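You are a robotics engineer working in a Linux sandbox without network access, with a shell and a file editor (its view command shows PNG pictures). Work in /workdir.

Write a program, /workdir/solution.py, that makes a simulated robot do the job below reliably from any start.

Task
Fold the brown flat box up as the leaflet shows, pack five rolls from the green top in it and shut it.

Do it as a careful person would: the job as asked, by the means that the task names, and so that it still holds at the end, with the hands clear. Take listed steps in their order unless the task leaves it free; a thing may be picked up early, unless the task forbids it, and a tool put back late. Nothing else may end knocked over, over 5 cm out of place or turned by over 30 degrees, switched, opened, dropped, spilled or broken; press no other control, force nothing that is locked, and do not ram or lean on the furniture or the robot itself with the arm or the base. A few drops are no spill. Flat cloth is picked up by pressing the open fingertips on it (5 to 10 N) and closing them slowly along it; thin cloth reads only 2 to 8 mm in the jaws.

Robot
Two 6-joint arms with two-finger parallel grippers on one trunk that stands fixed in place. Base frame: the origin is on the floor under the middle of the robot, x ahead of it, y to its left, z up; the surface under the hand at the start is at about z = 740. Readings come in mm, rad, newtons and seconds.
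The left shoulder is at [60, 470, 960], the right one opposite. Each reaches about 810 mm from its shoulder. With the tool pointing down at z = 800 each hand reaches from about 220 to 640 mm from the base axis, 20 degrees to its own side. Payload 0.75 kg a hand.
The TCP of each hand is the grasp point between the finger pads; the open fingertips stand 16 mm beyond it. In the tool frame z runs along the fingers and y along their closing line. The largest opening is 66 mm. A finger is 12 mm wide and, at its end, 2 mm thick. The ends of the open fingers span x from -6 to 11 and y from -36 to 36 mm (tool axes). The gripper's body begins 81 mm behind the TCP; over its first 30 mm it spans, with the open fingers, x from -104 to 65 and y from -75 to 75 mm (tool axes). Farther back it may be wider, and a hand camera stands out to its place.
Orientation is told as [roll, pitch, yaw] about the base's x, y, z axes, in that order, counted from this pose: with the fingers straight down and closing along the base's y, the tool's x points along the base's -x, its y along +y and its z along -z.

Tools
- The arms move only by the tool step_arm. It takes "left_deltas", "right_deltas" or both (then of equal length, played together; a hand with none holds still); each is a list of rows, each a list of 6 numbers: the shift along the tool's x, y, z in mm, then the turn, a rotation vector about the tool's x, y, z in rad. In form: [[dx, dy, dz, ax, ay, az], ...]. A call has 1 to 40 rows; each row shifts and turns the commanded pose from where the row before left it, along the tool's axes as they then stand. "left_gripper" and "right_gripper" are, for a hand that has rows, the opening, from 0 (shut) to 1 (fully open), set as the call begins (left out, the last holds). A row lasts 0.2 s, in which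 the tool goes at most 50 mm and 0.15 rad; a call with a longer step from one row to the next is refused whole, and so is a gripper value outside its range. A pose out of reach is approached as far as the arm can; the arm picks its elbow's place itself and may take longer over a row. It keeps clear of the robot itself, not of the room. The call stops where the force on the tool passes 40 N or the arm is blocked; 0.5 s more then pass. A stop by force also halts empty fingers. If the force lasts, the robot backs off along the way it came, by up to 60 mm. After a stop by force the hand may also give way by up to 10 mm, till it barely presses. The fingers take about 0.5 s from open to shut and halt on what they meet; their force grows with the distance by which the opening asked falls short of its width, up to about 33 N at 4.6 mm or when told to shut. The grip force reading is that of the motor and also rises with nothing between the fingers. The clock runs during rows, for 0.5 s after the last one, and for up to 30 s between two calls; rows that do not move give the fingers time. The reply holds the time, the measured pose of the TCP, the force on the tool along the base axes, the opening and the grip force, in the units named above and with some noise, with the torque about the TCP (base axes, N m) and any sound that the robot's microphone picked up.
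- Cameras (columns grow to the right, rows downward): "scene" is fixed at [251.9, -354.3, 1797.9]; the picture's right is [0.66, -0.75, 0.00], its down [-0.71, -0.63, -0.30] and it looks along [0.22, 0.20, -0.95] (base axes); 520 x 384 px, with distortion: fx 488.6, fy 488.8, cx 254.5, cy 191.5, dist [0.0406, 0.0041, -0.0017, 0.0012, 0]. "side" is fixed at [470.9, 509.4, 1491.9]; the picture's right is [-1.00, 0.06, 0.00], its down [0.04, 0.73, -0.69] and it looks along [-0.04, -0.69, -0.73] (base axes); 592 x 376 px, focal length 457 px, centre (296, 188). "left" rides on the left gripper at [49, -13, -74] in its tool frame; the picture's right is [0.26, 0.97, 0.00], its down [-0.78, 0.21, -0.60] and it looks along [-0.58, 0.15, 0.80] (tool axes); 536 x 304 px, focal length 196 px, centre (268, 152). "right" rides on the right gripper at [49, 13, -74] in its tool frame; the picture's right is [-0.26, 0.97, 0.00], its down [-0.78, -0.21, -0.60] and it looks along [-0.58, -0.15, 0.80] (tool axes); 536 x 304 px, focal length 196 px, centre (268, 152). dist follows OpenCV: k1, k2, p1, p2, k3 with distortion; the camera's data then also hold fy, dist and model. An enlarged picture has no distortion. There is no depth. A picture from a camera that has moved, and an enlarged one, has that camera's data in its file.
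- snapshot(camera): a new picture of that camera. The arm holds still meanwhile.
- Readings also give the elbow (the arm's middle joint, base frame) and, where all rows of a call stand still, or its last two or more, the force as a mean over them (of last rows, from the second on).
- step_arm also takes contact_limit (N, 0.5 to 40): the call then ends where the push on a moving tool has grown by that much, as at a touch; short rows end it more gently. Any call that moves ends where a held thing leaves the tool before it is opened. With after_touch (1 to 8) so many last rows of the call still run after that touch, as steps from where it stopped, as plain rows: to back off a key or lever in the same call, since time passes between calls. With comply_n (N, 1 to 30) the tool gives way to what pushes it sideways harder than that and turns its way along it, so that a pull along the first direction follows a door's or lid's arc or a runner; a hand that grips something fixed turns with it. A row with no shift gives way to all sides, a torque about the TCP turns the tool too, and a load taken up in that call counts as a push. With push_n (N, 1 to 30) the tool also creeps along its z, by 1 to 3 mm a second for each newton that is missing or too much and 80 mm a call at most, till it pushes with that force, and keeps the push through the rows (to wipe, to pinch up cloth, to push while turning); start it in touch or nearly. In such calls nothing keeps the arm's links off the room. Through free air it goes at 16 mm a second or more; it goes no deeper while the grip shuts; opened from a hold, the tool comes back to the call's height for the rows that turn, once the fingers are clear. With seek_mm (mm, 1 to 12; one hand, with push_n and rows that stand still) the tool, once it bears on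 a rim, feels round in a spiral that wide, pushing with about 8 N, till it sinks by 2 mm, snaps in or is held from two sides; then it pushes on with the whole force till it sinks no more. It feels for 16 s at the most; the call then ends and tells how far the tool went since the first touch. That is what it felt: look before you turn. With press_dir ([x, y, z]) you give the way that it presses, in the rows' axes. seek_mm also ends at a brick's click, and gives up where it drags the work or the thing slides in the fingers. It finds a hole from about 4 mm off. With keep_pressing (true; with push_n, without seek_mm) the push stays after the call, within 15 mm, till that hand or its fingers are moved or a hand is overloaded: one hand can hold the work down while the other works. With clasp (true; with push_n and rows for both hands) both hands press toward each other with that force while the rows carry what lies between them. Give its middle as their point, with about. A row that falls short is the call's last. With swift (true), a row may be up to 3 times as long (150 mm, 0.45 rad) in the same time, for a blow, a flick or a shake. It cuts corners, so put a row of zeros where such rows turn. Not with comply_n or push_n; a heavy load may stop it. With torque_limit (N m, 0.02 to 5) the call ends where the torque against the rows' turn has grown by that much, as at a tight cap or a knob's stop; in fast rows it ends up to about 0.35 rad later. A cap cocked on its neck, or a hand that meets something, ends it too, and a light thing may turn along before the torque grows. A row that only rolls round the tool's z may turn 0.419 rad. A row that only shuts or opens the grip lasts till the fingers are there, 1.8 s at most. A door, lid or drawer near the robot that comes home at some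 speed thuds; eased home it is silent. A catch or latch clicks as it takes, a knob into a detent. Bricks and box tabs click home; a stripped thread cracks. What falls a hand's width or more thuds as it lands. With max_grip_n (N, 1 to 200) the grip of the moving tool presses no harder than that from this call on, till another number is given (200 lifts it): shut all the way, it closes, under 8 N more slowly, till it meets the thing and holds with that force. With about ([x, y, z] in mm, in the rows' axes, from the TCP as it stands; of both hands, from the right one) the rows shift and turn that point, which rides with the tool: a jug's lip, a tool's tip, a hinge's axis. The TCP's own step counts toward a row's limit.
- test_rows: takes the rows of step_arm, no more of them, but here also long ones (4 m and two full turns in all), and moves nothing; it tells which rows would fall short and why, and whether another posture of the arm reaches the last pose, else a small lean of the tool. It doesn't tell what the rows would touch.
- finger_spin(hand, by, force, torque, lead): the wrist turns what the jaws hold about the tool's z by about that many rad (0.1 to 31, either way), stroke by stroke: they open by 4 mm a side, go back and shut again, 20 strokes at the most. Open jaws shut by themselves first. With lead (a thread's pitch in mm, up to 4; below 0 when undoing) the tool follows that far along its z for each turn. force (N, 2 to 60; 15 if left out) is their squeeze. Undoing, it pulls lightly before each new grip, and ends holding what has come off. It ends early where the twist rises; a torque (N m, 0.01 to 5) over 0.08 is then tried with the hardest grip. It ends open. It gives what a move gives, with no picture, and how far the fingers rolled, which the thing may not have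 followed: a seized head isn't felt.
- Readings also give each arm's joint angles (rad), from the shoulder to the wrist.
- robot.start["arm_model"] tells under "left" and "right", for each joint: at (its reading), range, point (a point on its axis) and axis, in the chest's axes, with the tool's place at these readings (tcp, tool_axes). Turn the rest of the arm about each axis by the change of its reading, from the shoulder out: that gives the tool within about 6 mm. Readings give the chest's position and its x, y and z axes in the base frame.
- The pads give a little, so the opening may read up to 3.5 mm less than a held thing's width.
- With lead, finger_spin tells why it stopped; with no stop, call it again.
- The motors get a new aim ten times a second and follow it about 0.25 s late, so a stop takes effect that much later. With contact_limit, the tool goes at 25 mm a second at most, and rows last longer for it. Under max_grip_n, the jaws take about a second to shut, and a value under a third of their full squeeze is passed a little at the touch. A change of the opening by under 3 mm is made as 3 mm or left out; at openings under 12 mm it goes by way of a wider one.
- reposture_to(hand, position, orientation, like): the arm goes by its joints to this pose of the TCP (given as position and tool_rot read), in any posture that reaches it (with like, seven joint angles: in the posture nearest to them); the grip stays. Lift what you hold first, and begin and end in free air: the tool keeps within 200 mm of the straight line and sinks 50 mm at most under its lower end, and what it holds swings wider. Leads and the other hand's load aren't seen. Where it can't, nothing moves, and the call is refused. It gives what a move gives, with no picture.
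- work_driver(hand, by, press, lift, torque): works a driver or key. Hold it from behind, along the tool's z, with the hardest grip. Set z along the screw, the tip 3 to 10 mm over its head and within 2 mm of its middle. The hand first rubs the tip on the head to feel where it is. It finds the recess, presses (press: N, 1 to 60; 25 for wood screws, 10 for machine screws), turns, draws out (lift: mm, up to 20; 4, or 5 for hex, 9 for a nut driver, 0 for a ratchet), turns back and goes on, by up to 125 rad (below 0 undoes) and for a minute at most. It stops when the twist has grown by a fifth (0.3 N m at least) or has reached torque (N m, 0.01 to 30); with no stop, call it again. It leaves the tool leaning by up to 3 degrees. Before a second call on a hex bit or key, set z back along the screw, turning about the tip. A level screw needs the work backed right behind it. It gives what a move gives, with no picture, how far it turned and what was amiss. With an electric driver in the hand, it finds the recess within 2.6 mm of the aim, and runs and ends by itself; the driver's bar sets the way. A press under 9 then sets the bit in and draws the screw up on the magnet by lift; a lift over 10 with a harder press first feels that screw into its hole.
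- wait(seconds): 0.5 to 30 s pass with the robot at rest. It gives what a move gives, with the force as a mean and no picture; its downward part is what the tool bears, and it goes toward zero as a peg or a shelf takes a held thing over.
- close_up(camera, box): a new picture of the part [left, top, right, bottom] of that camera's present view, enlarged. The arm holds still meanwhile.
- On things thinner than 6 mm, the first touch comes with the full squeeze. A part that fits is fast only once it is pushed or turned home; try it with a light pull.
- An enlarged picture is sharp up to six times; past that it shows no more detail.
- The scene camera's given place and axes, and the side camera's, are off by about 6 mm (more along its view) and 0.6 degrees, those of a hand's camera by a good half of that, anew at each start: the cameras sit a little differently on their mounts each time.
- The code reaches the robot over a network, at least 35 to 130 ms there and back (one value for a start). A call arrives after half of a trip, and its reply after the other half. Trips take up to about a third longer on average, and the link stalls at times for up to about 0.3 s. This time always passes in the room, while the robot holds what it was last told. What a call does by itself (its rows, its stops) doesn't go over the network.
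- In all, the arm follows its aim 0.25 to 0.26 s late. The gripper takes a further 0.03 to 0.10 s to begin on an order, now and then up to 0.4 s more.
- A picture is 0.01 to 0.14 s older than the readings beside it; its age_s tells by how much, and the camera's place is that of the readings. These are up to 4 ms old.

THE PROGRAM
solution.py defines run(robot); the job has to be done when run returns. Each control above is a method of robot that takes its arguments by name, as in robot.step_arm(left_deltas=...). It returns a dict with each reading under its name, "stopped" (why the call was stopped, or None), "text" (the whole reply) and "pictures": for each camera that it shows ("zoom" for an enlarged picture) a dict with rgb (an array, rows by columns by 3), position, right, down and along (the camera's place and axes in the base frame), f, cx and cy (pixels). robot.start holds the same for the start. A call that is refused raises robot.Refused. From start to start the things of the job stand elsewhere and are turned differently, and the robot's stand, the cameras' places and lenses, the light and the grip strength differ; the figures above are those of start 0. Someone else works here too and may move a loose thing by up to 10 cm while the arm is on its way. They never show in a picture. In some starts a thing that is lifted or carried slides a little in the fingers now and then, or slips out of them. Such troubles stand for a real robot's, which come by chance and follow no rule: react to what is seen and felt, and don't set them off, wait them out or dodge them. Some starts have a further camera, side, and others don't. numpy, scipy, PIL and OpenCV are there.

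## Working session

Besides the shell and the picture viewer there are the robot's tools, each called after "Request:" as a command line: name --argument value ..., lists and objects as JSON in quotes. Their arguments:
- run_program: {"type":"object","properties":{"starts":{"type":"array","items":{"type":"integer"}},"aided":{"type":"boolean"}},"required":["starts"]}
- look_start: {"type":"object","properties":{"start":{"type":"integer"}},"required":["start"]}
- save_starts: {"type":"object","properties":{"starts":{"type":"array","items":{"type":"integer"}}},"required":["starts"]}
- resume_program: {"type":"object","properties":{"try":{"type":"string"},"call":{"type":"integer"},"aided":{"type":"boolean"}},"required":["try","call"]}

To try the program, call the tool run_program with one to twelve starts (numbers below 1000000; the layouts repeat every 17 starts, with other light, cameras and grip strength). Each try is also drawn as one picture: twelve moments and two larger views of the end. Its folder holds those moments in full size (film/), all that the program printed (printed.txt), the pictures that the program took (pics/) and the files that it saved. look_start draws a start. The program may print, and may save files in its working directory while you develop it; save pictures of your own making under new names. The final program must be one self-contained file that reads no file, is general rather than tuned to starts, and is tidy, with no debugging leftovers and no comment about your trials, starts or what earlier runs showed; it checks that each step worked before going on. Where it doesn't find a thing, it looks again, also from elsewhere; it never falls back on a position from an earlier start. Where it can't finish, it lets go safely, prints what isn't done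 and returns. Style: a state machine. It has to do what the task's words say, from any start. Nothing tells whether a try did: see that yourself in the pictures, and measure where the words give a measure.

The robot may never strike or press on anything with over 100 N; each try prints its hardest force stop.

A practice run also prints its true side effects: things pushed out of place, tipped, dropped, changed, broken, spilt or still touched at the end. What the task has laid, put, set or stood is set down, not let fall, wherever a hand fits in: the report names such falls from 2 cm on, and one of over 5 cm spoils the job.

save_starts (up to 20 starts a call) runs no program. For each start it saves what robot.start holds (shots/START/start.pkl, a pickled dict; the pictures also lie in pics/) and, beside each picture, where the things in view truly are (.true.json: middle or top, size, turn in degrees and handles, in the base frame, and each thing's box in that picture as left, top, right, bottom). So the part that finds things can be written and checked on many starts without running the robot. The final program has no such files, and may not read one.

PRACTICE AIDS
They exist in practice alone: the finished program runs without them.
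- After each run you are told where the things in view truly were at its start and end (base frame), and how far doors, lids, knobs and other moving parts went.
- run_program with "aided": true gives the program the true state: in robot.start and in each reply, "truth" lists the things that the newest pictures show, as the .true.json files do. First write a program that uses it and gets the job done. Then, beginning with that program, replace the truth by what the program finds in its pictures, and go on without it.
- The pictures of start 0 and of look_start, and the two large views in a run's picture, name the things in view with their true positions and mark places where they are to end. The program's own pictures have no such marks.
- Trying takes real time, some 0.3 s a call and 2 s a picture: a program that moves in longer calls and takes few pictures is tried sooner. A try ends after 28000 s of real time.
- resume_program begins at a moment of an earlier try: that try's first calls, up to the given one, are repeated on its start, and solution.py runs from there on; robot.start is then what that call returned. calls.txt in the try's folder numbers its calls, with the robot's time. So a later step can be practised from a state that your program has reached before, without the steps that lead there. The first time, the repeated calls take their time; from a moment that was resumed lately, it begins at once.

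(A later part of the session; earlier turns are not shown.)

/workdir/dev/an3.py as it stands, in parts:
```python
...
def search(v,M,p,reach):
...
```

Request:
run_program --starts '[300,301,302,303,304,305,306,307,308,309]'

```text
start 300: the program ran to its end; ended at 1376 s after 867 calls; force stops 0; side effects: none; picture: runs/139_start300/film.png
truly, at the start (base frame, mm): brown flat box middle [411.0, -333.0, 741.0], turned -154.0 degrees; roll middle [450.0, 52.0, 750.0], turned 51.0 degrees; brown flat box inside top [411.0, -335.0, 743.0], turned -154.0 degrees; roll middle [335.0, 18.0, 750.0], turned -39.0 degrees; roll middle [332.0, -74.0, 750.0], turned -115.0 degrees; roll middle [564.0, -101.0, 750.0], turned 132.0 degrees; roll middle [453.0, -73.0, 750.0], turned 11.0 degrees; brown flat box back wall middle [457.0, -431.0, 741.0], turned to -0.0 degrees (shut 90.0, open 0.0); brown flat box left side middle [531.0, -275.0, 741.0], turned to 0.0 degrees (shut 90.0, open 0.0); brown flat box front wall middle [364.0, -235.0, 741.0], turned to -0.0 degrees (shut 90.0, open 0.0); brown flat box left back ear middle [577.0, -373.0, 741.0], turned to 0.0 degrees (shut 90.0, open 0.0); brown flat box wall top middle [351.0, -208.0, 741.0], turned to -0.0 degrees (shut 90.0, open 0.0); brown flat box left front ear middle [484.0, -179.0, 741.0], turned to -0.0 degrees (shut 90.0, open 0.0); brown flat box right side middle [291.0, -390.0, 741.0], turned to 0.0 degrees (shut 90.0, open 0.0); brown flat box inner wall middle [338.0, -182.0, 741.0], turned to -0.0 degrees (shut 90.0, open 0.0); brown flat box right back ear middle [337.0, -487.0, 741.0], turned to 0.0 degrees (shut 90.0, open 0.0)
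truly, at the end (base frame, mm): brown flat box middle [393.0, 38.0, 741.0], turned -179.0 degrees; roll middle [441.0, 77.0, 753.0], turned 9.0 degrees; brown flat box inside top [394.0, 36.0, 743.0], turned -179.0 degrees; roll middle [443.0, -6.0, 753.0], turned -66.0 degrees; roll middle [343.0, -6.0, 753.0], turned -139.0 degrees; roll middle [344.0, 72.0, 753.0], turned -23.0 degrees; roll middle [393.0, 34.0, 753.0], turned -161.0 degrees; hinge pin middle [389.0, 472.0, 759.0], turned -90.0 degrees; hinge pin middle [427.0, 472.0, 759.0], turned -90.0 degrees; hinge pin middle [465.0, 472.0, 759.0], turned -90.0 degrees; pin rest middle [445.0, 475.0, 750.0], turned -90.0 degrees; hinge pin middle [503.0, 472.0, 759.0], turned -90.0 degrees; brown flat box wall top middle [392.0, 116.0, 795.0], turned to 80.4 degrees (shut 90.0, open 0.0); brown flat box right front ear middle [314.0, 114.0, 768.0], turned to 89.6 degrees (shut 90.0, open 0.0); brown flat box front wall middle [391.0, 119.0, 768.0], turned to 89.5 degrees (shut 90.0, open 0.0); brown flat box inner wall middle [392.0, 112.0, 770.0], turned to 98.7 degrees (shut 90.0, open 0.0)
truly, parts that move: brown flat box back wall turns from 90 (shut) to 0 (open) degrees: -0 at the start, -0.2 to 90.5 on the way, 87.7 at the end; brown flat box left side turns from 90 (shut) to 0 (open) degrees: 0 at the start, 0 to 138.9 on the way, 89.3 at the end; brown flat box front wall turns from 90 (shut) to 0 (open) degrees: -0 at the start, -1.1 to 90.7 on the way, 89.5 at the end; brown flat box left back ear turns from 90 (shut) to 0 (open) degrees: 0 at the start, -9.2 to 172 on the way, 89.8 at the end; brown flat box wall top turns from 90 (shut) to 0 (open) degrees: -0 at the start, -0 to 98.6 on the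 way, 80.4 at the end; brown flat box left front ear turns from 90 (shut) to 0 (open) degrees: -0 at the start, -9.3 to 166.5 on the way, 89.6 at the end; brown flat box right side turns from 90 (shut) to 0 (open) degrees: 0 at the start, 0 to 138.1 on the way, 89.5 at the end; brown flat box inner wall turns from 90 (shut) to 0 (open) degrees: -0 at the start, -1.3 to 110.1 on the way, 98.7 at the end
The box is folded, packed with five rolls and shut.

start 301: the program ran to its end; ended at 1370 s after 898 calls; force stops 0; side effects: none; picture: runs/139_start301/film.png
truly, at the start (base frame, mm): brown flat box middle [404.0, -220.0, 741.0], turned 168.0 degrees; roll middle [339.0, 84.0, 750.0], turned -14.0 degrees; brown flat box inside top [404.0, -221.0, 743.0], turned 168.0 degrees; roll middle [298.0, -11.0, 750.0], turned -103.0 degrees; roll middle [433.0, 36.0, 750.0], turned 9.0 degrees; roll middle [454.0, 170.0, 750.0], turned 45.0 degrees; roll middle [556.0, 2.0, 750.0], turned 101.0 degrees; brown flat box right side middle [274.0, -193.0, 741.0], turned to 0.0 degrees (shut 90.0, open 0.0); brown flat box right front ear middle [296.0, -88.0, 741.0], turned to -0.0 degrees (shut 90.0, open 0.0); brown flat box inner wall middle [438.0, -55.0, 741.0], turned to -0.0 degrees (shut 90.0, open 0.0); brown flat box front wall middle [426.0, -113.0, 741.0], turned to -0.0 degrees (shut 90.0, open 0.0); brown flat box wall top middle [432.0, -84.0, 741.0], turned to -0.0 degrees (shut 90.0, open 0.0); brown flat box right back ear middle [253.0, -298.0, 741.0], turned to 0.0 degrees (shut 90.0, open 0.0); brown flat box back wall middle [383.0, -326.0, 741.0], turned to -0.0 degrees (shut 90.0, open 0.0); brown flat box left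 side middle [535.0, -246.0, 741.0], turned to 0.0 degrees (shut 90.0, open 0.0); brown flat box left front ear middle [556.0, -141.0, 741.0], turned to -0.0 degrees (shut 90.0, open 0.0)
truly, at the end (base frame, mm): brown flat box middle [389.0, 21.0, 741.0], turned 180.0 degrees; roll middle [436.0, 58.0, 753.0], turned -47.0 degrees; brown flat box inside top [389.0, 19.0, 743.0], turned 180.0 degrees; roll middle [341.0, 56.0, 753.0], turned -33.0 degrees; roll middle [341.0, -23.0, 753.0], turned 78.0 degrees; roll middle [392.0, 12.0, 753.0], turned -18.0 degrees; roll middle [433.0, -25.0, 753.0], turned 80.0 degrees; hinge pin middle [389.0, 572.0, 759.0], turned -90.0 degrees; hinge pin middle [427.0, 572.0, 759.0], turned -90.0 degrees; hinge pin middle [465.0, 572.0, 759.0], turned -90.0 degrees; pin rest middle [445.0, 575.0, 750.0], turned -90.0 degrees; hinge pin middle [503.0, 572.0, 759.0], turned -90.0 degrees; brown flat box wall top middle [389.0, 100.0, 795.0], turned to 80.9 degrees (shut 90.0, open 0.0); brown flat box right front ear middle [312.0, 100.0, 768.0], turned to 89.6 degrees (shut 90.0, open 0.0); brown flat box front wall middle [389.0, 103.0, 768.0], turned to 89.5 degrees (shut 90.0, open 0.0); brown flat box inner wall middle [389.0, 96.0, 770.0], turned to 98.2 degrees (shut 90.0, open 0.0)
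truly, parts that move: brown flat box right side turns from 90 (shut) to 0 (open) degrees: 0 at the start, 0 to 140.5 on the way, 89.7 at the end; brown flat box right front ear turns from 90 (shut) to 0 (open) degrees: -0 at the start, -11.8 to 167.9 on the way, 89.6 at the end; brown flat box inner wall turns from 90 (shut) to 0 (open) degrees: -0 at the start, -1.4 to 109.4 on the way, 98.2 at the end; brown flat box front wall turns from 90 (shut) to 0 (open) degrees: -0 at the start, -0.7 to 90.6 on the way, 89.5 at the end; brown flat box wall top turns from 90 (shut) to 0 (open) degrees: -0 at the start, -0.1 to 98.5 on the way, 80.9 at the end; brown flat box right back ear turns from 90 (shut) to 0 (open) degrees: 0 at the start, -11.8 to 168.2 on the way, 89.6 at the end; brown flat box back wall turns from 90 (shut) to 0 (open) degrees: -0 at the start, -0.1 to 90.5 on the way, 87.6 at the end; brown flat box left side turns from 90 (shut) to 0 (open) degrees: 0 at the start, 0 to 136.7 on the way, 89.2 at the end
The box is folded, packed with five rolls and shut.

start 302: the program ran to its end; ended at 1494 s after 954 calls; force stops 0; side effects: none; picture: runs/139_start302/film.png
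truly, at the start (base frame, mm): brown flat box middle [479.0, -197.0, 741.0], turned 167.0 degrees; roll middle [503.0, 81.0, 750.0], turned 87.0 degrees; brown flat box inside top [478.0, -199.0, 743.0], turned 167.0 degrees; roll middle [321.0, 63.0, 750.0], turned -100.0 degrees; roll middle [521.0, 210.0, 750.0], turned 50.0 degrees; roll middle [374.0, 164.0, 750.0], turned -63.0 degrees; roll middle [406.0, 54.0, 750.0], turned 21.0 degrees; brown flat box right side middle [349.0, -168.0, 741.0], turned to 0.0 degrees (shut 90.0, open 0.0); brown flat box right front ear middle [372.0, -63.0, 741.0], turned to -0.0 degrees (shut 90.0, open 0.0); brown flat box right back ear middle [325.0, -273.0, 741.0], turned to 0.0 degrees (shut 90.0, open 0.0); brown flat box front wall middle [502.0, -92.0, 741.0], turned to -0.0 degrees (shut 90.0, open 0.0); brown flat box wall top middle [509.0, -63.0, 741.0], turned to -0.0 degrees (shut 90.0, open 0.0); brown flat box back wall middle [455.0, -303.0, 741.0], turned to -0.0 degrees (shut 90.0, open 0.0); brown flat box inner wall middle [515.0, -34.0, 741.0], turned to -0.0 degrees (shut 90.0, open 0.0); brown flat box right lid wing middle [312.0, -380.0, 741.0], turned to 0.0 degrees (shut 90.0, open 0.0); brown flat box lid middle [433.0, -404.0, 741.0], turned to 0.0 degrees (shut 90.0, open 0.0)
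truly, at the end (base frame, mm): brown flat box middle [395.0, 68.0, 741.0], turned 178.0 degrees; roll middle [352.0, 105.0, 753.0], turned -112.0 degrees; brown flat box inside top [395.0, 66.0, 743.0], turned 178.0 degrees; roll middle [445.0, 25.0, 753.0], turned 66.0 degrees; roll middle [392.0, 64.0, 753.0], turned -44.0 degrees; roll middle [447.0, 108.0, 753.0], turned -16.0 degrees; roll middle [349.0, 29.0, 753.0], turned -9.0 degrees; hinge pin middle [389.0, 622.0, 759.0], turned -90.0 degrees; hinge pin middle [427.0, 622.0, 759.0], turned -90.0 degrees; hinge pin middle [465.0, 622.0, 759.0], turned -90.0 degrees; pin rest middle [445.0, 625.0, 750.0], turned -90.0 degrees; brown flat box wall top middle [397.0, 147.0, 795.0], turned to 79.6 degrees (shut 90.0, open 0.0); hinge pin middle [503.0, 622.0, 759.0], turned -90.0 degrees; brown flat box front wall middle [397.0, 150.0, 768.0], turned to 89.6 degrees (shut 90.0, open 0.0); brown flat box inner wall middle [397.0, 143.0, 770.0], turned to 99.5 degrees (shut 90.0, open 0.0); brown flat box lid flap middle [397.0, 138.0, 766.0], turned to 85.1 degrees (shut 90.0, open 0.0)
truly, parts that move: brown flat box right side turns from 90 (shut) to 0 (open) degrees: 0 at the start, 0 to 141.1 on the way, 89.7 at the end; brown flat box right front ear turns from 90 (shut) to 0 (open) degrees: -0 at the start, -13.5 to 170.6 on the way, 89.6 at the end; brown flat box right back ear turns from 90 (shut) to 0 (open) degrees: 0 at the start, -13.5 to 169.8 on the way, 89.8 at the end; brown flat box front wall turns from 90 (shut) to 0 (open) degrees: -0 at the start, -0.2 to 91.8 on the way, 89.6 at the end; brown flat box wall top turns from 90 (shut) to 0 (open) degrees: -0 at the start, -0.1 to 97.7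 on the way, 79.6 at the end; brown flat box back wall turns from 90 (shut) to 0 (open) degrees: -0 at the start, -0.5 to 90.5 on the way, 87.7 at the end; brown flat box inner wall turns from 90 (shut) to 0 (open) degrees: -0 at the start, -1.3 to 110.4 on the way, 99.5 at the end; brown flat box right lid wing turns from 90 (shut) to 0 (open) degrees: 0 at the start, 0 to 167.3 on the way, 92 at the end
The box is folded, packed with five rolls and shut.

start 303: the program ran to its end; ended at 1398 s after 895 calls; force stops 1, the hardest at 44 N; side effects: none; picture: runs/139_start303/film.png
truly, at the start (base frame, mm): brown flat box middle [433.0, -153.0, 741.0], turned 178.0 degrees; roll middle [395.0, 122.0, 750.0], turned -10.0 degrees; brown flat box inside top [433.0, -155.0, 743.0], turned 178.0 degrees; roll middle [313.0, 135.0, 750.0], turned -79.0 degrees; roll middle [551.0, 141.0, 750.0], turned 119.0 degrees; roll middle [476.0, 226.0, 750.0], turned 94.0 degrees; roll middle [362.0, 245.0, 750.0], turned -70.0 degrees; brown flat box inner wall middle [440.0, 14.0, 741.0], turned to -0.0 degrees (shut 90.0, open 0.0); brown flat box right front ear middle [305.0, -41.0, 741.0], turned to -0.0 degrees (shut 90.0, open 0.0); brown flat box right side middle [300.0, -148.0, 741.0], turned to 0.0 degrees (shut 90.0, open 0.0); brown flat box wall top middle [439.0, -15.0, 741.0], turned to -0.0 degrees (shut 90.0, open 0.0); brown flat box front wall middle [437.0, -45.0, 741.0], turned to -0.0 degrees (shut 90.0, open 0.0); brown flat box right back ear middle [296.0, -255.0, 741.0], turned to 0.0 degrees (shut 90.0, open 0.0); brown flat box left front ear middle [570.0, -51.0, 741.0], turned to -0.0 degrees (shut 90.0,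 open 0.0); brown flat box back wall middle [429.0, -262.0, 741.0], turned to -0.0 degrees (shut 90.0, open 0.0); brown flat box left side middle [566.0, -159.0, 741.0], turned to 0.0 degrees (shut 90.0, open 0.0)
truly, at the end (base frame, mm): brown flat box middle [399.0, 58.0, 741.0], turned -180.0 degrees; roll middle [447.0, 94.0, 753.0], turned 66.0 degrees; brown flat box inside top [399.0, 56.0, 743.0], turned -180.0 degrees; roll middle [350.0, 9.0, 753.0], turned -104.0 degrees; roll middle [398.0, 52.0, 753.0], turned 30.0 degrees; roll middle [445.0, 11.0, 753.0], turned 35.0 degrees; roll middle [348.0, 93.0, 753.0], turned -120.0 degrees; brown flat box wall top middle [399.0, 136.0, 795.0], turned to 80.6 degrees (shut 90.0, open 0.0); brown flat box right front ear middle [322.0, 136.0, 768.0], turned to 89.6 degrees (shut 90.0, open 0.0); hinge pin middle [465.0, 672.0, 759.0], turned -90.0 degrees; pin rest middle [445.0, 675.0, 750.0], turned -90.0 degrees; brown flat box front wall middle [399.0, 140.0, 768.0], turned to 89.5 degrees (shut 90.0, open 0.0); brown flat box inner wall middle [399.0, 133.0, 770.0], turned to 98.5 degrees (shut 90.0, open 0.0); hinge pin middle [503.0, 672.0, 759.0], turned -90.0 degrees; brown flat box lid flap middle [399.0, 128.0, 769.0], turned to 86.3 degrees (shut 90.0, open 0.0); brown flat box left front ear middle [477.0, 137.0, 768.0], turned to 89.6 degrees (shut 90.0, open 0.0)
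truly, parts that move: brown flat box inner wall turns from 90 (shut) to 0 (open) degrees: -0 at the start, -1.5 to 109.7 on the way, 98.5 at the end; brown flat box right front ear turns from 90 (shut) to 0 (open) degrees: -0 at the start, -9.7 to 166.6 on the way, 89.6 at the end; brown flat box right side turns from 90 (shut) to 0 (open) degrees: 0 at the start, 0 to 140.4 on the way, 89.5 at the end; brown flat box wall top turns from 90 (shut) to 0 (open) degrees: -0 at the start, -0 to 98.5 on the way, 80.6 at the end; brown flat box front wall turns from 90 (shut) to 0 (open) degrees: -0 at the start, -0.5 to 91.8 on the way, 89.5 at the end; brown flat box right back ear turns from 90 (shut) to 0 (open) degrees: 0 at the start, -9.7 to 170.7 on the way, 89.5 at the end; brown flat box left front ear turns from 90 (shut) to 0 (open) degrees: -0 at the start, -12.6 to 170.5 on the way, 89.6 at the end; brown flat box back wall turns from 90 (shut) to 0 (open) degrees: -0 at the start, -0.5 to 90.5 on the way, 87.3 at the end
Setback in folding the lid's flaps: stopped in row 1 (right hand): the force on the tool passed its limit at 44 N (the readings are from after the stop); the commanded pose is now the measured one
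The box is folded, packed with five rolls and shut.

start 304: the program ran to its end; ended at 1448 s after 901 calls; force stops 1, the hardest at 40 N; side effects: none; picture: runs/139_start304/film.png
truly, at the start (base frame, mm): brown flat box middle [447.0, -162.0, 741.0], turned 175.0 degrees; roll middle [390.0, 80.0, 750.0], turned 10.0 degrees; brown flat box inside top [447.0, -164.0, 743.0], turned 175.0 degrees; roll middle [491.0, 111.0, 750.0], turned 85.0 degrees; roll middle [490.0, 195.0, 750.0], turned 30.0 degrees; roll middle [272.0, 44.0, 750.0], turned -88.0 degrees; roll middle [274.0, 173.0, 750.0], turned -52.0 degrees; brown flat box inner wall middle [460.0, 5.0, 741.0], turned to -0.0 degrees (shut 90.0, open 0.0); brown flat box wall top middle [458.0, -24.0, 741.0], turned to -0.0 degrees (shut 90.0, open 0.0); brown flat box right side middle [314.0, -151.0, 741.0], turned to 0.0 degrees (shut 90.0, open 0.0); brown flat box right front ear middle [323.0, -44.0, 741.0], turned to -0.0 degrees (shut 90.0, open 0.0); brown flat box front wall middle [455.0, -54.0, 741.0], turned to -0.0 degrees (shut 90.0, open 0.0); brown flat box right back ear middle [305.0, -259.0, 741.0], turned to 0.0 degrees (shut 90.0, open 0.0); brown flat box back wall middle [438.0, -270.0, 741.0], turned to -0.0 degrees (shut 90.0, open 0.0); brown flat box right lid wing middle [307.0, -366.0, 741.0], turned to 0.0 degrees (shut 90.0, open 0.0); brown flat box left front ear middle [588.0, -66.0, 741.0], turned to -0.0 degrees (shut 90.0, open 0.0)
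truly, at the end (base frame, mm): brown flat box middle [394.0, 28.0, 741.0], turned -180.0 degrees; roll middle [444.0, -17.0, 753.0], turned 67.0 degrees; brown flat box inside top [395.0, 26.0, 743.0], turned -180.0 degrees; roll middle [444.0, 62.0, 753.0], turned -38.0 degrees; roll middle [394.0, 24.0, 753.0], turned -49.0 degrees; roll middle [350.0, -17.0, 753.0], turned -88.0 degrees; roll middle [345.0, 63.0, 753.0], turned -27.0 degrees; hinge pin middle [339.0, 622.0, 759.0], turned -90.0 degrees; hinge pin middle [377.0, 622.0, 759.0], turned -90.0 degrees; hinge pin middle [415.0, 622.0, 759.0], turned -90.0 degrees; pin rest middle [395.0, 625.0, 750.0], turned -90.0 degrees; hinge pin middle [453.0, 622.0, 759.0], turned -90.0 degrees; brown flat box wall top middle [394.0, 106.0, 795.0], turned to 81.2 degrees (shut 90.0, open 0.0); brown flat box front wall middle [394.0, 110.0, 768.0], turned to 89.5 degrees (shut 90.0, open 0.0); brown flat box inner wall middle [394.0, 102.0, 769.0], turned to 97.9 degrees (shut 90.0, open 0.0); brown flat box lid flap middle [394.0, 98.0, 767.0], turned to 85.7 degrees (shut 90.0, open 0.0)
truly, parts that move: brown flat box inner wall turns from 90 (shut) to 0 (open) degrees: -0 at the start, -1.4 to 109.8 on the way, 97.9 at the end; brown flat box wall top turns from 90 (shut) to 0 (open) degrees: -0 at the start, -0 to 98.4 on the way, 81.2 at the end; brown flat box right side turns from 90 (shut) to 0 (open) degrees: 0 at the start, 0 to 136 on the way, 89.6 at the end; brown flat box right front ear turns from 90 (shut) to 0 (open) degrees: -0 at the start, -4.6 to 170.8 on the way, 89.6 at the end; brown flat box front wall turns from 90 (shut) to 0 (open) degrees: -0 at the start, -0.2 to 91 on the way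, 89.5 at the end; brown flat box right back ear turns from 90 (shut) to 0 (open) degrees: 0 at the start, -4.5 to 172 on the way, 89.4 at the end; brown flat box back wall turns from 90 (shut) to 0 (open) degrees: -0 at the start, -0.3 to 90.5 on the way, 87.5 at the end; brown flat box right lid wing turns from 90 (shut) to 0 (open) degrees: 0 at the start, 0 to 165.5 on the way, 94.5 at the end
Setback in putting the rolls aside: the roll is not in the jaws
Setback in folding the lid's flaps: stopped in row 3 (right hand): the force on the tool passed its limit at 40 N (the readings are from after the stop); the commanded pose is now the measured one
Setback in packing the rolls: stopped in row 6 (left hand): the held thing left the tool; the commanded pose is now the measured one
The box is folded, packed with five rolls and shut.

start 305: the program ran to its end; ended at 1369 s after 893 calls; force stops 0; side effects: none; picture: runs/139_start305/film.png
truly, at the start (base frame, mm): brown flat box middle [516.0, -298.0, 741.0], turned 171.0 degrees; roll middle [463.0, 67.0, 750.0], turned 26.0 degrees; brown flat box inside top [516.0, -300.0, 743.0], turned 171.0 degrees; roll middle [454.0, -17.0, 750.0], turned 19.0 degrees; roll middle [366.0, -48.0, 750.0], turned -107.0 degrees; roll middle [370.0, 103.0, 750.0], turned -11.0 degrees; roll middle [561.0, 12.0, 750.0], turned 140.0 degrees; brown flat box right front ear middle [402.0, -171.0, 741.0], turned to -0.0 degrees (shut 90.0, open 0.0); brown flat box right side middle [385.0, -277.0, 741.0], turned to 0.0 degrees (shut 90.0, open 0.0); brown flat box inner wall middle [543.0, -132.0, 741.0], turned to -0.0 degrees (shut 90.0, open 0.0); brown flat box right back ear middle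 [368.0, -383.0, 741.0], turned to 0.0 degrees (shut 90.0, open 0.0); brown flat box wall top middle [538.0, -161.0, 741.0], turned to -0.0 degrees (shut 90.0, open 0.0); brown flat box front wall middle [533.0, -191.0, 741.0], turned to -0.0 degrees (shut 90.0, open 0.0)
truly, at the end (base frame, mm): brown flat box middle [398.0, 64.0, 741.0], turned 180.0 degrees; roll middle [399.0, 58.0, 753.0], turned 32.0 degrees; brown flat box inside top [398.0, 63.0, 743.0], turned 180.0 degrees; roll middle [447.0, 100.0, 753.0], turned -19.0 degrees; roll middle [348.0, 22.0, 753.0], turned 79.0 degrees; roll middle [446.0, 20.0, 753.0], turned -21.0 degrees; roll middle [349.0, 103.0, 753.0], turned -136.0 degrees; brown flat box wall top middle [398.0, 143.0, 795.0], turned to 82.2 degrees (shut 90.0, open 0.0); brown flat box right front ear middle [321.0, 143.0, 768.0], turned to 89.6 degrees (shut 90.0, open 0.0); brown flat box front wall middle [398.0, 146.0, 768.0], turned to 89.5 degrees (shut 90.0, open 0.0); brown flat box inner wall middle [398.0, 139.0, 769.0], turned to 96.9 degrees (shut 90.0, open 0.0); brown flat box lid flap middle [398.0, 135.0, 767.0], turned to 85.7 degrees (shut 90.0, open 0.0); brown flat box left front ear middle [475.0, 142.0, 768.0], turned to 89.6 degrees (shut 90.0, open 0.0); brown flat box right side middle [291.0, 65.0, 768.0], turned to 89.6 degrees (shut 90.0, open 0.0); brown flat box right lid wing middle [297.0, 61.0, 772.0], turned to 92.5 degrees (shut 90.0, open 0.0); brown flat box lid middle [398.0, 57.0, 792.0], turned to 94.1 degrees (shut 90.0, open 0.0)
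truly, parts that move: brown flat box right front ear turns from 90 (shut) to 0 (open) degrees: -0 at the start, -15.3 to 168.3 on the way, 89.6 at the end; brown flat box right side turns from 90 (shut) to 0 (open) degrees: 0 at the start, 0 to 142.1 on the way, 89.6 at the end; brown flat box inner wall turns from 90 (shut) to 0 (open) degrees: -0 at the start, -1.4 to 110.9 on the way, 96.9 at the end; brown flat box right back ear turns from 90 (shut) to 0 (open) degrees: 0 at the start, -15.3 to 167.1 on the way, 89.5 at the end; brown flat box wall top turns from 90 (shut) to 0 (open) degrees: -0 at the start, -0.1 to 98.4 on the way, 82.2 at the end; brown flat box front wall turns from 90 (shut) to 0 (open) degrees: -0 at the start, -1.1 to 90.6 on the way, 89.5 at the end; brown flat box right lid wing turns from 90 (shut) to 0 (open) degrees: 0 at the start, 0 to 167.5 on the way, 92.5 at the end; brown flat box lid flap turns from 90 (shut) to 0 (open) degrees: 0 at the start, 0 to 121.4 on the way, 85.7 at the end
The box is folded, packed with five rolls and shut.

start 306: the program ran to its end; ended at 1443 s after 951 calls; force stops 0; side effects: none; picture: runs/139_start306/film.png
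truly, at the start (base frame, mm): brown flat box middle [449.0, -232.0, 741.0], turned -158.0 degrees; roll middle [477.0, 123.0, 750.0], turned 84.0 degrees; brown flat box inside top [449.0, -234.0, 743.0], turned -158.0 degrees; roll middle [327.0, 9.0, 750.0], turned -101.0 degrees; roll middle [566.0, 120.0, 750.0], turned 94.0 degrees; roll middle [440.0, 27.0, 750.0], turned 35.0 degrees; roll middle [355.0, 140.0, 750.0], turned -27.0 degrees; brown flat box back wall middle [489.0, -333.0, 741.0], turned to -0.0 degrees (shut 90.0, open 0.0); brown flat box right side middle [325.0, -282.0, 741.0], turned to 0.0 degrees (shut 90.0, open 0.0); brown flat box right back ear middle [365.0, -382.0, 741.0], turned to 0.0 degrees (shut 90.0, open 0.0); brown flat box left side middle [572.0, -183.0, 741.0], turned to 0.0 degrees (shut 90.0, open 0.0); brown flat box front wall middle [409.0, -132.0, 741.0], turned to -0.0 degrees (shut 90.0, open 0.0); brown flat box left back ear middle [612.0, -283.0, 741.0], turned to 0.0 degrees (shut 90.0, open 0.0); brown flat box lid middle [527.0, -429.0, 741.0], turned to 0.0 degrees (shut 90.0, open 0.0); brown flat box wall top middle [397.0, -104.0, 741.0], turned to -0.0 degrees (shut 90.0, open 0.0); brown flat box right front ear middle [285.0, -182.0, 741.0], turned to -0.0 degrees (shut 90.0, open 0.0)
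truly, at the end (base frame, mm): brown flat box middle [407.0, 62.0, 741.0], turned -180.0 degrees; roll middle [456.0, 19.0, 753.0], turned -73.0 degrees; brown flat box inside top [407.0, 60.0, 743.0], turned -180.0 degrees; roll middle [361.0, 18.0, 753.0], turned 37.0 degrees; roll middle [455.0, 99.0, 753.0], turned 39.0 degrees; roll middle [359.0, 97.0, 753.0], turned -3.0 degrees; roll middle [401.0, 57.0, 753.0], turned -52.0 degrees; brown flat box wall top middle [407.0, 141.0, 795.0], turned to 82.0 degrees (shut 90.0, open 0.0); brown flat box right front ear middle [329.0, 140.0, 768.0], turned to 89.6 degrees (shut 90.0, open 0.0); brown flat box front wall middle [407.0, 144.0, 768.0], turned to 89.5 degrees (shut 90.0, open 0.0); brown flat box inner wall middle [407.0, 137.0, 769.0], turned to 97.1 degrees (shut 90.0, open 0.0); brown flat box lid flap middle [407.0, 132.0, 768.0], turned to 86.1 degrees (shut 90.0, open 0.0); brown flat box left front ear middle [484.0, 141.0, 768.0], turned to 89.6 degrees (shut 90.0, open 0.0); brown flat box right side middle [300.0, 62.0, 768.0], turned to 89.5 degrees (shut 90.0, open 0.0); brown flat box right lid wing middle [307.0, 57.0, 772.0], turned to 94.5 degrees (shut 90.0, open 0.0); brown flat box lid middle [407.0, 55.0, 792.0], turned to 93.8 degrees (shut 90.0, open 0.0)
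truly, parts that move: brown flat box back wall turns from 90 (shut) to 0 (open) degrees: -0 at the start, -1.1 to 90.5 on the way, 87.4 at the end; brown flat box right side turns from 90 (shut) to 0 (open) degrees: 0 at the start, 0 to 139.3 on the way, 89.5 at the end; brown flat box right back ear turns from 90 (shut) to 0 (open) degrees: 0 at the start, -9.3 to 168.2 on the way, 89.5 at the end; brown flat box left side turns from 90 (shut) to 0 (open) degrees: 0 at the start, 0 to 135.2 on the way, 88.9 at the end; brown flat box front wall turns from 90 (shut) to 0 (open) degrees: -0 at the start, -0.9 to 92.4 on the way, 89.5 at the end; brown flat box left back ear turns from 90 (shut) to 0 (open) degrees: 0 at the start, -1.7 to 172 on the way, 89.5 at the end; brown flat box lid turns from 90 (shut) to 0 (open) degrees: 0 at the start, -1.8 to 93.8 on the way, 93.8 at the end; brown flat box wall top turns from 90 (shut) to 0 (open) degrees: -0 at the start, -0.1 to 98.3 on the way, 82 at the end
Setback in putting the rolls aside: the roll is not in the jaws
Setback in putting the rolls aside: stopped in row 5 (left hand): the held thing left the tool; the commanded pose is now the measured one
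The box is folded, packed with five rolls and shut.

start 307: the program ran to its end; ended at 1291 s after 836 calls; force stops 0; side effects: none; picture: runs/139_start307/film.png
truly, at the start (base frame, mm): brown flat box middle [531.0, -317.0, 741.0], turned 179.0 degrees; roll middle [351.0, 13.0, 750.0], turned -102.0 degrees; brown flat box inside top [531.0, -319.0, 743.0], turned 179.0 degrees; roll middle [556.0, 134.0, 750.0], turned 54.0 degrees; roll middle [578.0, -17.0, 750.0], turned 122.0 degrees; roll middle [490.0, -44.0, 750.0], turned -22.0 degrees; roll middle [433.0, 121.0, 750.0], turned -58.0 degrees; brown flat box right front ear middle [401.0, -207.0, 741.0], turned to -0.0 degrees (shut 90.0, open 0.0); brown flat box right side middle [398.0, -314.0, 741.0], turned to 0.0 degrees (shut 90.0, open 0.0); brown flat box front wall middle [534.0, -209.0, 741.0], turned to -0.0 degrees (shut 90.0, open 0.0); brown flat box wall top middle [534.0, -179.0, 741.0], turned to -0.0 degrees (shut 90.0, open 0.0); brown flat box inner wall middle [535.0, -150.0, 741.0], turned to -0.0 degrees (shut 90.0, open 0.0); brown flat box right back ear middle [396.0, -422.0, 741.0], turned to 0.0 degrees (shut 90.0, open 0.0); brown flat box back wall middle [529.0, -425.0, 741.0], turned to -0.0 degrees (shut 90.0, open 0.0); brown flat box left front ear middle [667.0, -212.0, 741.0], turned to -0.0 degrees (shut 90.0, open 0.0); brown flat box left side middle [665.0, -320.0, 741.0], turned to 0.0 degrees (shut 90.0, open 0.0)
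truly, at the end (base frame, mm): brown flat box middle [398.0, 68.0, 741.0], turned -179.0 degrees; roll middle [399.0, 64.0, 753.0], turned 86.0 degrees; brown flat box inside top [398.0, 66.0, 743.0], turned -179.0 degrees; roll middle [350.0, 104.0, 753.0], turned -102.0 degrees; roll middle [446.0, 107.0, 753.0], turned -134.0 degrees; roll middle [448.0, 24.0, 753.0], turned 103.0 degrees; roll middle [352.0, 20.0, 753.0], turned -60.0 degrees; brown flat box wall top middle [396.0, 146.0, 795.0], turned to 81.9 degrees (shut 90.0, open 0.0); brown flat box right front ear middle [319.0, 145.0, 768.0], turned to 89.6 degrees (shut 90.0, open 0.0); brown flat box front wall middle [396.0, 150.0, 768.0], turned to 89.5 degrees (shut 90.0, open 0.0); brown flat box inner wall middle [396.0, 142.0, 769.0], turned to 97.2 degrees (shut 90.0, open 0.0); brown flat box lid flap middle [396.0, 138.0, 769.0], turned to 86.3 degrees (shut 90.0, open 0.0); brown flat box left front ear middle [474.0, 148.0, 768.0], turned to 89.6 degrees (shut 90.0, open 0.0); brown flat box right side middle [291.0, 66.0, 768.0], turned to 89.5 degrees (shut 90.0, open 0.0); brown flat box right lid wing middle [296.0, 62.0, 772.0], turned to 91.8 degrees (shut 90.0, open 0.0); brown flat box lid middle [398.0, 61.0, 793.0], turned to 93.6 degrees (shut 90.0, open 0.0)
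truly, parts that move: brown flat box right front ear turns from 90 (shut) to 0 (open) degrees: -0 at the start, -15.6 to 167.6 on the way, 89.6 at the end; brown flat box right side turns from 90 (shut) to 0 (open) degrees: 0 at the start, 0 to 142.1 on the way, 89.5 at the end; brown flat box front wall turns from 90 (shut) to 0 (open) degrees: -0 at the start, -0.2 to 90.6 on the way, 89.5 at the end; brown flat box wall top turns from 90 (shut) to 0 (open) degrees: -0 at the start, -0.1 to 97.6 on the way, 81.9 at the end; brown flat box inner wall turns from 90 (shut) to 0 (open) degrees: -0 at the start, -1.3 to 110.8 on the way, 97.2 at the end; brown flat box right back ear turns from 90 (shut) to 0 (open) degrees: 0 at the start, -15.5 to 170.5 on the way, 89.6 at the end; brown flat box back wall turns from 90 (shut) to 0 (open) degrees: -0 at the start, -0.4 to 90.5 on the way, 87.6 at the end; brown flat box left front ear turns from 90 (shut) to 0 (open) degrees: -0 at the start, -2.3 to 171.3 on the way, 89.6 at the end
The box is folded, packed with five rolls and shut.

start 308: the program ran to its end; ended at 1285 s after 842 calls; force stops 0; side effects: none; picture: runs/139_start308/film.png
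truly, at the start (base frame, mm): brown flat box middle [435.0, -249.0, 741.0], turned 179.0 degrees; roll middle [347.0, 76.0, 750.0], turned -33.0 degrees; brown flat box inside top [435.0, -250.0, 743.0], turned 179.0 degrees; roll middle [310.0, -24.0, 750.0], turned -65.0 degrees; roll middle [440.0, -20.0, 750.0], turned 10.0 degrees; roll middle [447.0, 82.0, 750.0], turned 29.0 degrees; roll middle [556.0, 22.0, 750.0], turned 82.0 degrees; brown flat box right side middle [302.0, -246.0, 741.0], turned to 0.0 degrees (shut 90.0, open 0.0); brown flat box right front ear middle [304.0, -139.0, 741.0], turned to -0.0 degrees (shut 90.0, open 0.0); brown flat box front wall middle [437.0, -140.0, 741.0], turned to -0.0 degrees (shut 90.0, open 0.0); brown flat box wall top middle [438.0, -111.0, 741.0], turned to -0.0 degrees (shut 90.0, open 0.0); brown flat box inner wall middle [438.0, -81.0, 741.0], turned to -0.0 degrees (shut 90.0, open 0.0); brown flat box right back ear middle [300.0, -354.0, 741.0], turned to 0.0 degrees (shut 90.0, open 0.0); brown flat box back wall middle [433.0, -357.0, 741.0], turned to -0.0 degrees (shut 90.0, open 0.0); brown flat box left side middle [568.0, -251.0, 741.0], turned to 0.0 degrees (shut 90.0, open 0.0); brown flat box left front ear middle [570.0, -144.0, 741.0], turned to -0.0 degrees (shut 90.0, open 0.0)
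truly, at the end (base frame, mm): brown flat box middle [402.0, 67.0, 741.0], turned -180.0 degrees; roll middle [351.0, 22.0, 753.0], turned -13.0 degrees; brown flat box inside top [402.0, 65.0, 743.0], turned -180.0 degrees; roll middle [448.0, 22.0, 753.0], turned -67.0 degrees; roll middle [449.0, 106.0, 753.0], turned 36.0 degrees; roll middle [354.0, 103.0, 753.0], turned -25.0 degrees; roll middle [401.0, 65.0, 753.0], turned -7.0 degrees; brown flat box wall top middle [402.0, 145.0, 795.0], turned to 84.0 degrees (shut 90.0, open 0.0); brown flat box right front ear middle [325.0, 145.0, 768.0], turned to 89.6 degrees (shut 90.0, open 0.0); brown flat box front wall middle [402.0, 149.0, 768.0], turned to 89.5 degrees (shut 90.0, open 0.0); brown flat box inner wall middle [402.0, 141.0, 769.0], turned to 95.2 degrees (shut 90.0, open 0.0); brown flat box lid flap middle [402.0, 137.0, 769.0], turned to 86.7 degrees (shut 90.0, open 0.0); brown flat box left front ear middle [480.0, 145.0, 768.0], turned to 89.6 degrees (shut 90.0, open 0.0); brown flat box right side middle [296.0, 66.0, 768.0], turned to 89.4 degrees (shut 90.0, open 0.0); brown flat box right lid wing middle [301.0, 63.0, 772.0], turned to 92.3 degrees (shut 90.0, open 0.0); brown flat box lid middle [402.0, 60.0, 793.0], turned to 93.2 degrees (shut 90.0, open 0.0)
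truly, parts that move: brown flat box right side turns from 90 (shut) to 0 (open) degrees: 0 at the start, 0 to 140.5 on the way, 89.4 at the end; brown flat box right front ear turns from 90 (shut) to 0 (open) degrees: -0 at the start, -12 to 167.8 on the way, 89.6 at the end; brown flat box front wall turns from 90 (shut) to 0 (open) degrees: -0 at the start, -0.2 to 91.5 on the way, 89.5 at the end; brown flat box wall top turns from 90 (shut) to 0 (open) degrees: -0 at the start, -0.2 to 98.2 on the way, 84 at the end; brown flat box inner wall turns from 90 (shut) to 0 (open) degrees: -0 at the start, -1.4 to 106.4 on the way, 95.2 at the end; brown flat box right back ear turns from 90 (shut) to 0 (open) degrees: 0 at the start, -12 to 168.9 on the way, 89.5 at the end; brown flat box back wall turns from 90 (shut) to 0 (open) degrees: -0 at the start, -0.4 to 90.5 on the way, 88.1 at the end; brown flat box left side turns from 90 (shut) to 0 (open) degrees: 0 at the start, 0 to 136.4 on the way, 89 at the end
The box is folded, packed with five rolls and shut.

start 309: the program ran to its end; ended at 1372 s after 894 calls; force stops 0; side effects: none; picture: runs/139_start309/film.png
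truly, at the start (base frame, mm): brown flat box middle [439.0, -175.0, 741.0], turned -178.0 degrees; roll middle [385.0, 89.0, 750.0], turned -90.0 degrees; brown flat box inside top [439.0, -176.0, 743.0], turned -178.0 degrees; roll middle [476.0, 84.0, 750.0], turned 18.0 degrees; roll middle [625.0, 83.0, 750.0], turned 81.0 degrees; roll middle [556.0, 180.0, 750.0], turned 83.0 degrees; roll middle [418.0, 168.0, 750.0], turned -23.0 degrees; brown flat box right front ear middle [303.0, -71.0, 741.0], turned to -0.0 degrees (shut 90.0, open 0.0); brown flat box right side middle [306.0, -179.0, 741.0], turned to 0.0 degrees (shut 90.0, open 0.0); brown flat box front wall middle [436.0, -66.0, 741.0], turned to -0.0 degrees (shut 90.0, open 0.0); brown flat box wall top middle [435.0, -36.0, 741.0], turned to -0.0 degrees (shut 90.0, open 0.0); brown flat box inner wall middle [434.0, -7.0, 741.0], turned to -0.0 degrees (shut 90.0, open 0.0); brown flat box right back ear middle [309.0, -286.0, 741.0], turned to 0.0 degrees (shut 90.0, open 0.0); brown flat box back wall middle [442.0, -283.0, 741.0], turned to -0.0 degrees (shut 90.0, open 0.0); brown flat box left front ear middle [569.0, -63.0, 741.0], turned to -0.0 degrees (shut 90.0, open 0.0); brown flat box left side middle [572.0, -171.0, 741.0], turned to 0.0 degrees (shut 90.0, open 0.0)
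truly, at the end (base frame, mm): brown flat box middle [397.0, 23.0, 741.0], turned 180.0 degrees; roll middle [444.0, -25.0, 753.0], turned -128.0 degrees; brown flat box inside top [397.0, 21.0, 743.0], turned 180.0 degrees; roll middle [347.0, 60.0, 753.0], turned -10.0 degrees; roll middle [444.0, 58.0, 753.0], turned 42.0 degrees; roll middle [347.0, -19.0, 753.0], turned -98.0 degrees; roll middle [396.0, 18.0, 753.0], turned 108.0 degrees; hinge pin middle [438.0, 622.0, 759.0], turned -90.0 degrees; hinge pin middle [476.0, 622.0, 759.0], turned -90.0 degrees; hinge pin middle [514.0, 622.0, 759.0], turned -90.0 degrees; pin rest middle [495.0, 625.0, 750.0], turned -90.0 degrees; hinge pin middle [552.0, 622.0, 759.0], turned -90.0 degrees; brown flat box wall top middle [397.0, 102.0, 795.0], turned to 82.7 degrees (shut 90.0, open 0.0); brown flat box right front ear middle [320.0, 102.0, 768.0], turned to 89.6 degrees (shut 90.0, open 0.0); brown flat box front wall middle [397.0, 105.0, 768.0], turned to 89.5 degrees (shut 90.0, open 0.0); brown flat box inner wall middle [397.0, 98.0, 769.0], turned to 96.5 degrees (shut 90.0, open 0.0)
truly, parts that move: brown flat box right front ear turns from 90 (shut) to 0 (open) degrees: -0 at the start, -17.9 to 166.4 on the way, 89.6 at the end; brown flat box right side turns from 90 (shut) to 0 (open) degrees: 0 at the start, 0 to 143.7 on the way, 89.4 at the end; brown flat box front wall turns from 90 (shut) to 0 (open) degrees: -0 at the start, -0.2 to 90.5 on the way, 89.5 at the end; brown flat box wall top turns from 90 (shut) to 0 (open) degrees: -0 at the start, -0.1 to 98.5 on the way, 82.7 at the end; brown flat box inner wall turns from 90 (shut) to 0 (open) degrees: -0 at the start, -1.2 to 110.3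 on the way, 96.5 at the end; brown flat box right back ear turns from 90 (shut) to 0 (open) degrees: 0 at the start, -18 to 170.3 on the way, 89.6 at the end; brown flat box back wall turns from 90 (shut) to 0 (open) degrees: -0 at the start, -0.4 to 90.5 on the way, 87.6 at the end; brown flat box left front ear turns from 90 (shut) to 0 (open) degrees: -0 at the start, -17.9 to 172 on the way, 89.6 at the end
Setback in folding the lid's flaps: the box does not look as expected
The box is folded, packed with five rolls and shut.
```

View /workdir/runs/139_start304/film.png

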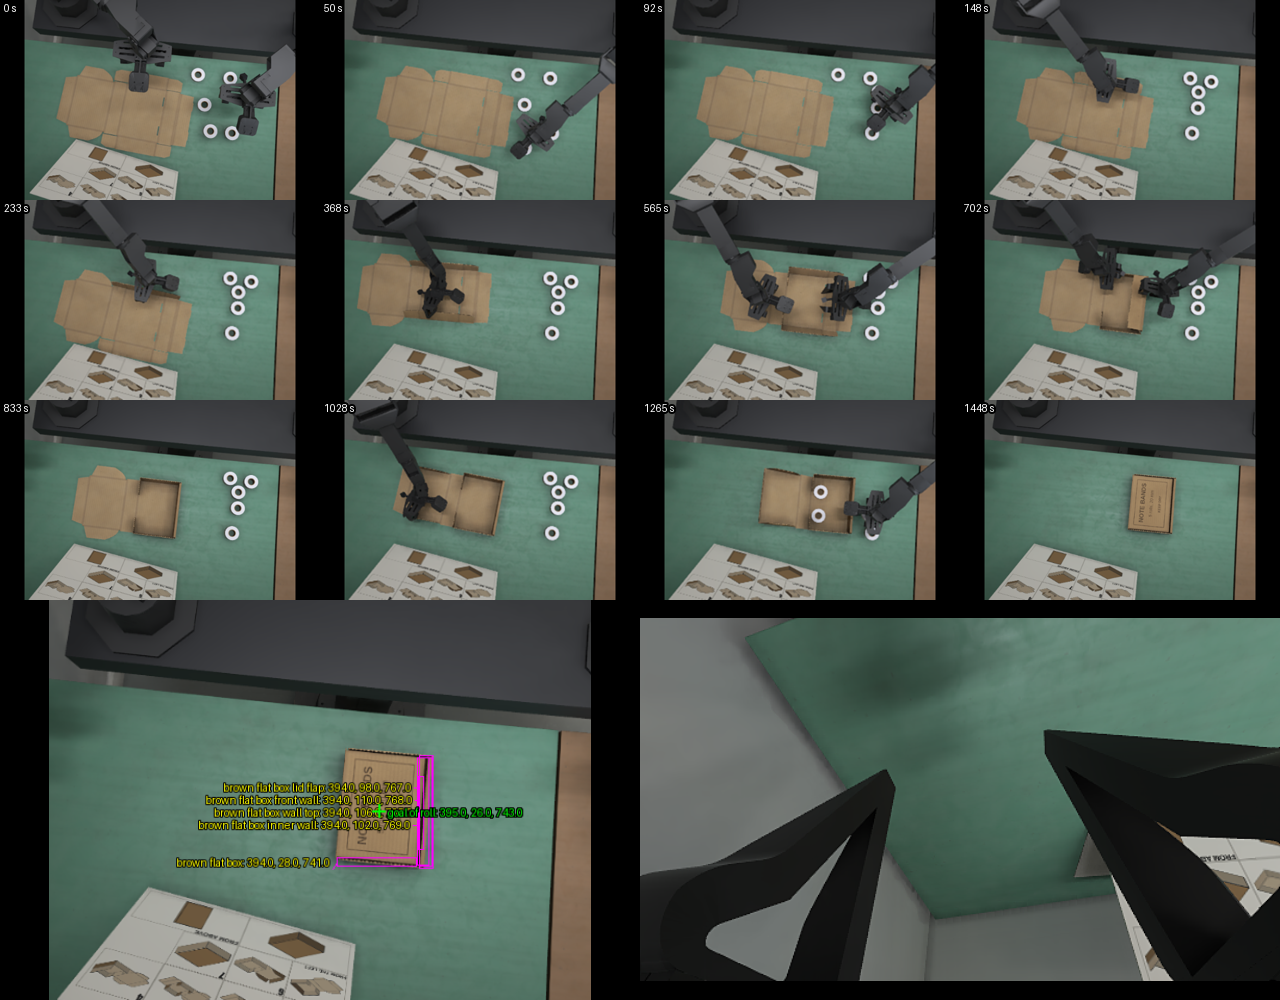

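```bash
cd /workdir; ls runs/139_start304 runs/139_start304/film; cat runs/139_start304/printed.txt; python3 -c "
from PIL import Image
import glob
for f in sorted(glob.glob('runs/139_start304/film/*'))[-3:]: print(f, Image.open(f).size)
print(Image.open('runs/139_start304/film.png').size)"; ls runs/139_start304/pics | tail -5
```

```text
runs/139_start304:
calls.txt
film
film.png
pics
printed.txt
solution.py

runs/139_start304/film:
00_0s.png
01_50s.png
02_92s.png
03_148s.png
04_233s.png
05_368s.png
06_565s.png
07_702s.png
08_833s.png
09_1028s.png
10_1265s.png
11_1448s.png
Setback in putting the rolls aside: the roll is not in the jaws
Setback in folding the lid's flaps: stopped in row 3 (right hand): the force on the tool passed its limit at 40 N (the readings are from after the stop); the commanded pose is now the measured one
Setback in packing the rolls: stopped in row 6 (left hand): the held thing left the tool; the commanded pose is now the measured one
The box is folded, packed with five rolls and shut.
runs/139_start304/film/09_1028s.png (640, 400)
runs/139_start304/film/10_1265s.png (640, 400)
runs/139_start304/film/11_1448s.png (640, 400)
(1280, 1000)
921_left.png
954_left.json
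954_left.png
963_left.json
963_left.png
```

```bash
cd /workdir; cat > ends.py <<'E'
import sys,glob,re
from PIL import Image, ImageDraw
ds=sorted(glob.glob(f'runs/{int(sys.argv[1]):03d}_*'))
W,H=400,227
m=Image.new('RGB',(4*W,((len(ds)+1)//2)*H))
for i,d in enumerate(ds):
    f=sorted(glob.glob(d+'/film/*'))[-1]; a=Image.open(f).convert('RGB').resize((W,250)).crop((0,10,W,10+H))
    p=sorted(glob.glob(d+'/pics/*_left.png'),key=lambda s:int(re.search(r'/(\d+)_left',s).group(1)))[-1]; b=Image.open(p).convert('RGB').resize((W,H))
    x,y=(i%2)*2*W,(i//2)*H; m.paste(a,(x,y)); m.paste(b,(x+W,y)); ImageDraw.Draw(m).text((x+3,y+3),d[-12:],fill='yellow')
m.save('tmp/m.png')
E
python3 ends.py 139
```

```text
(no output)
```

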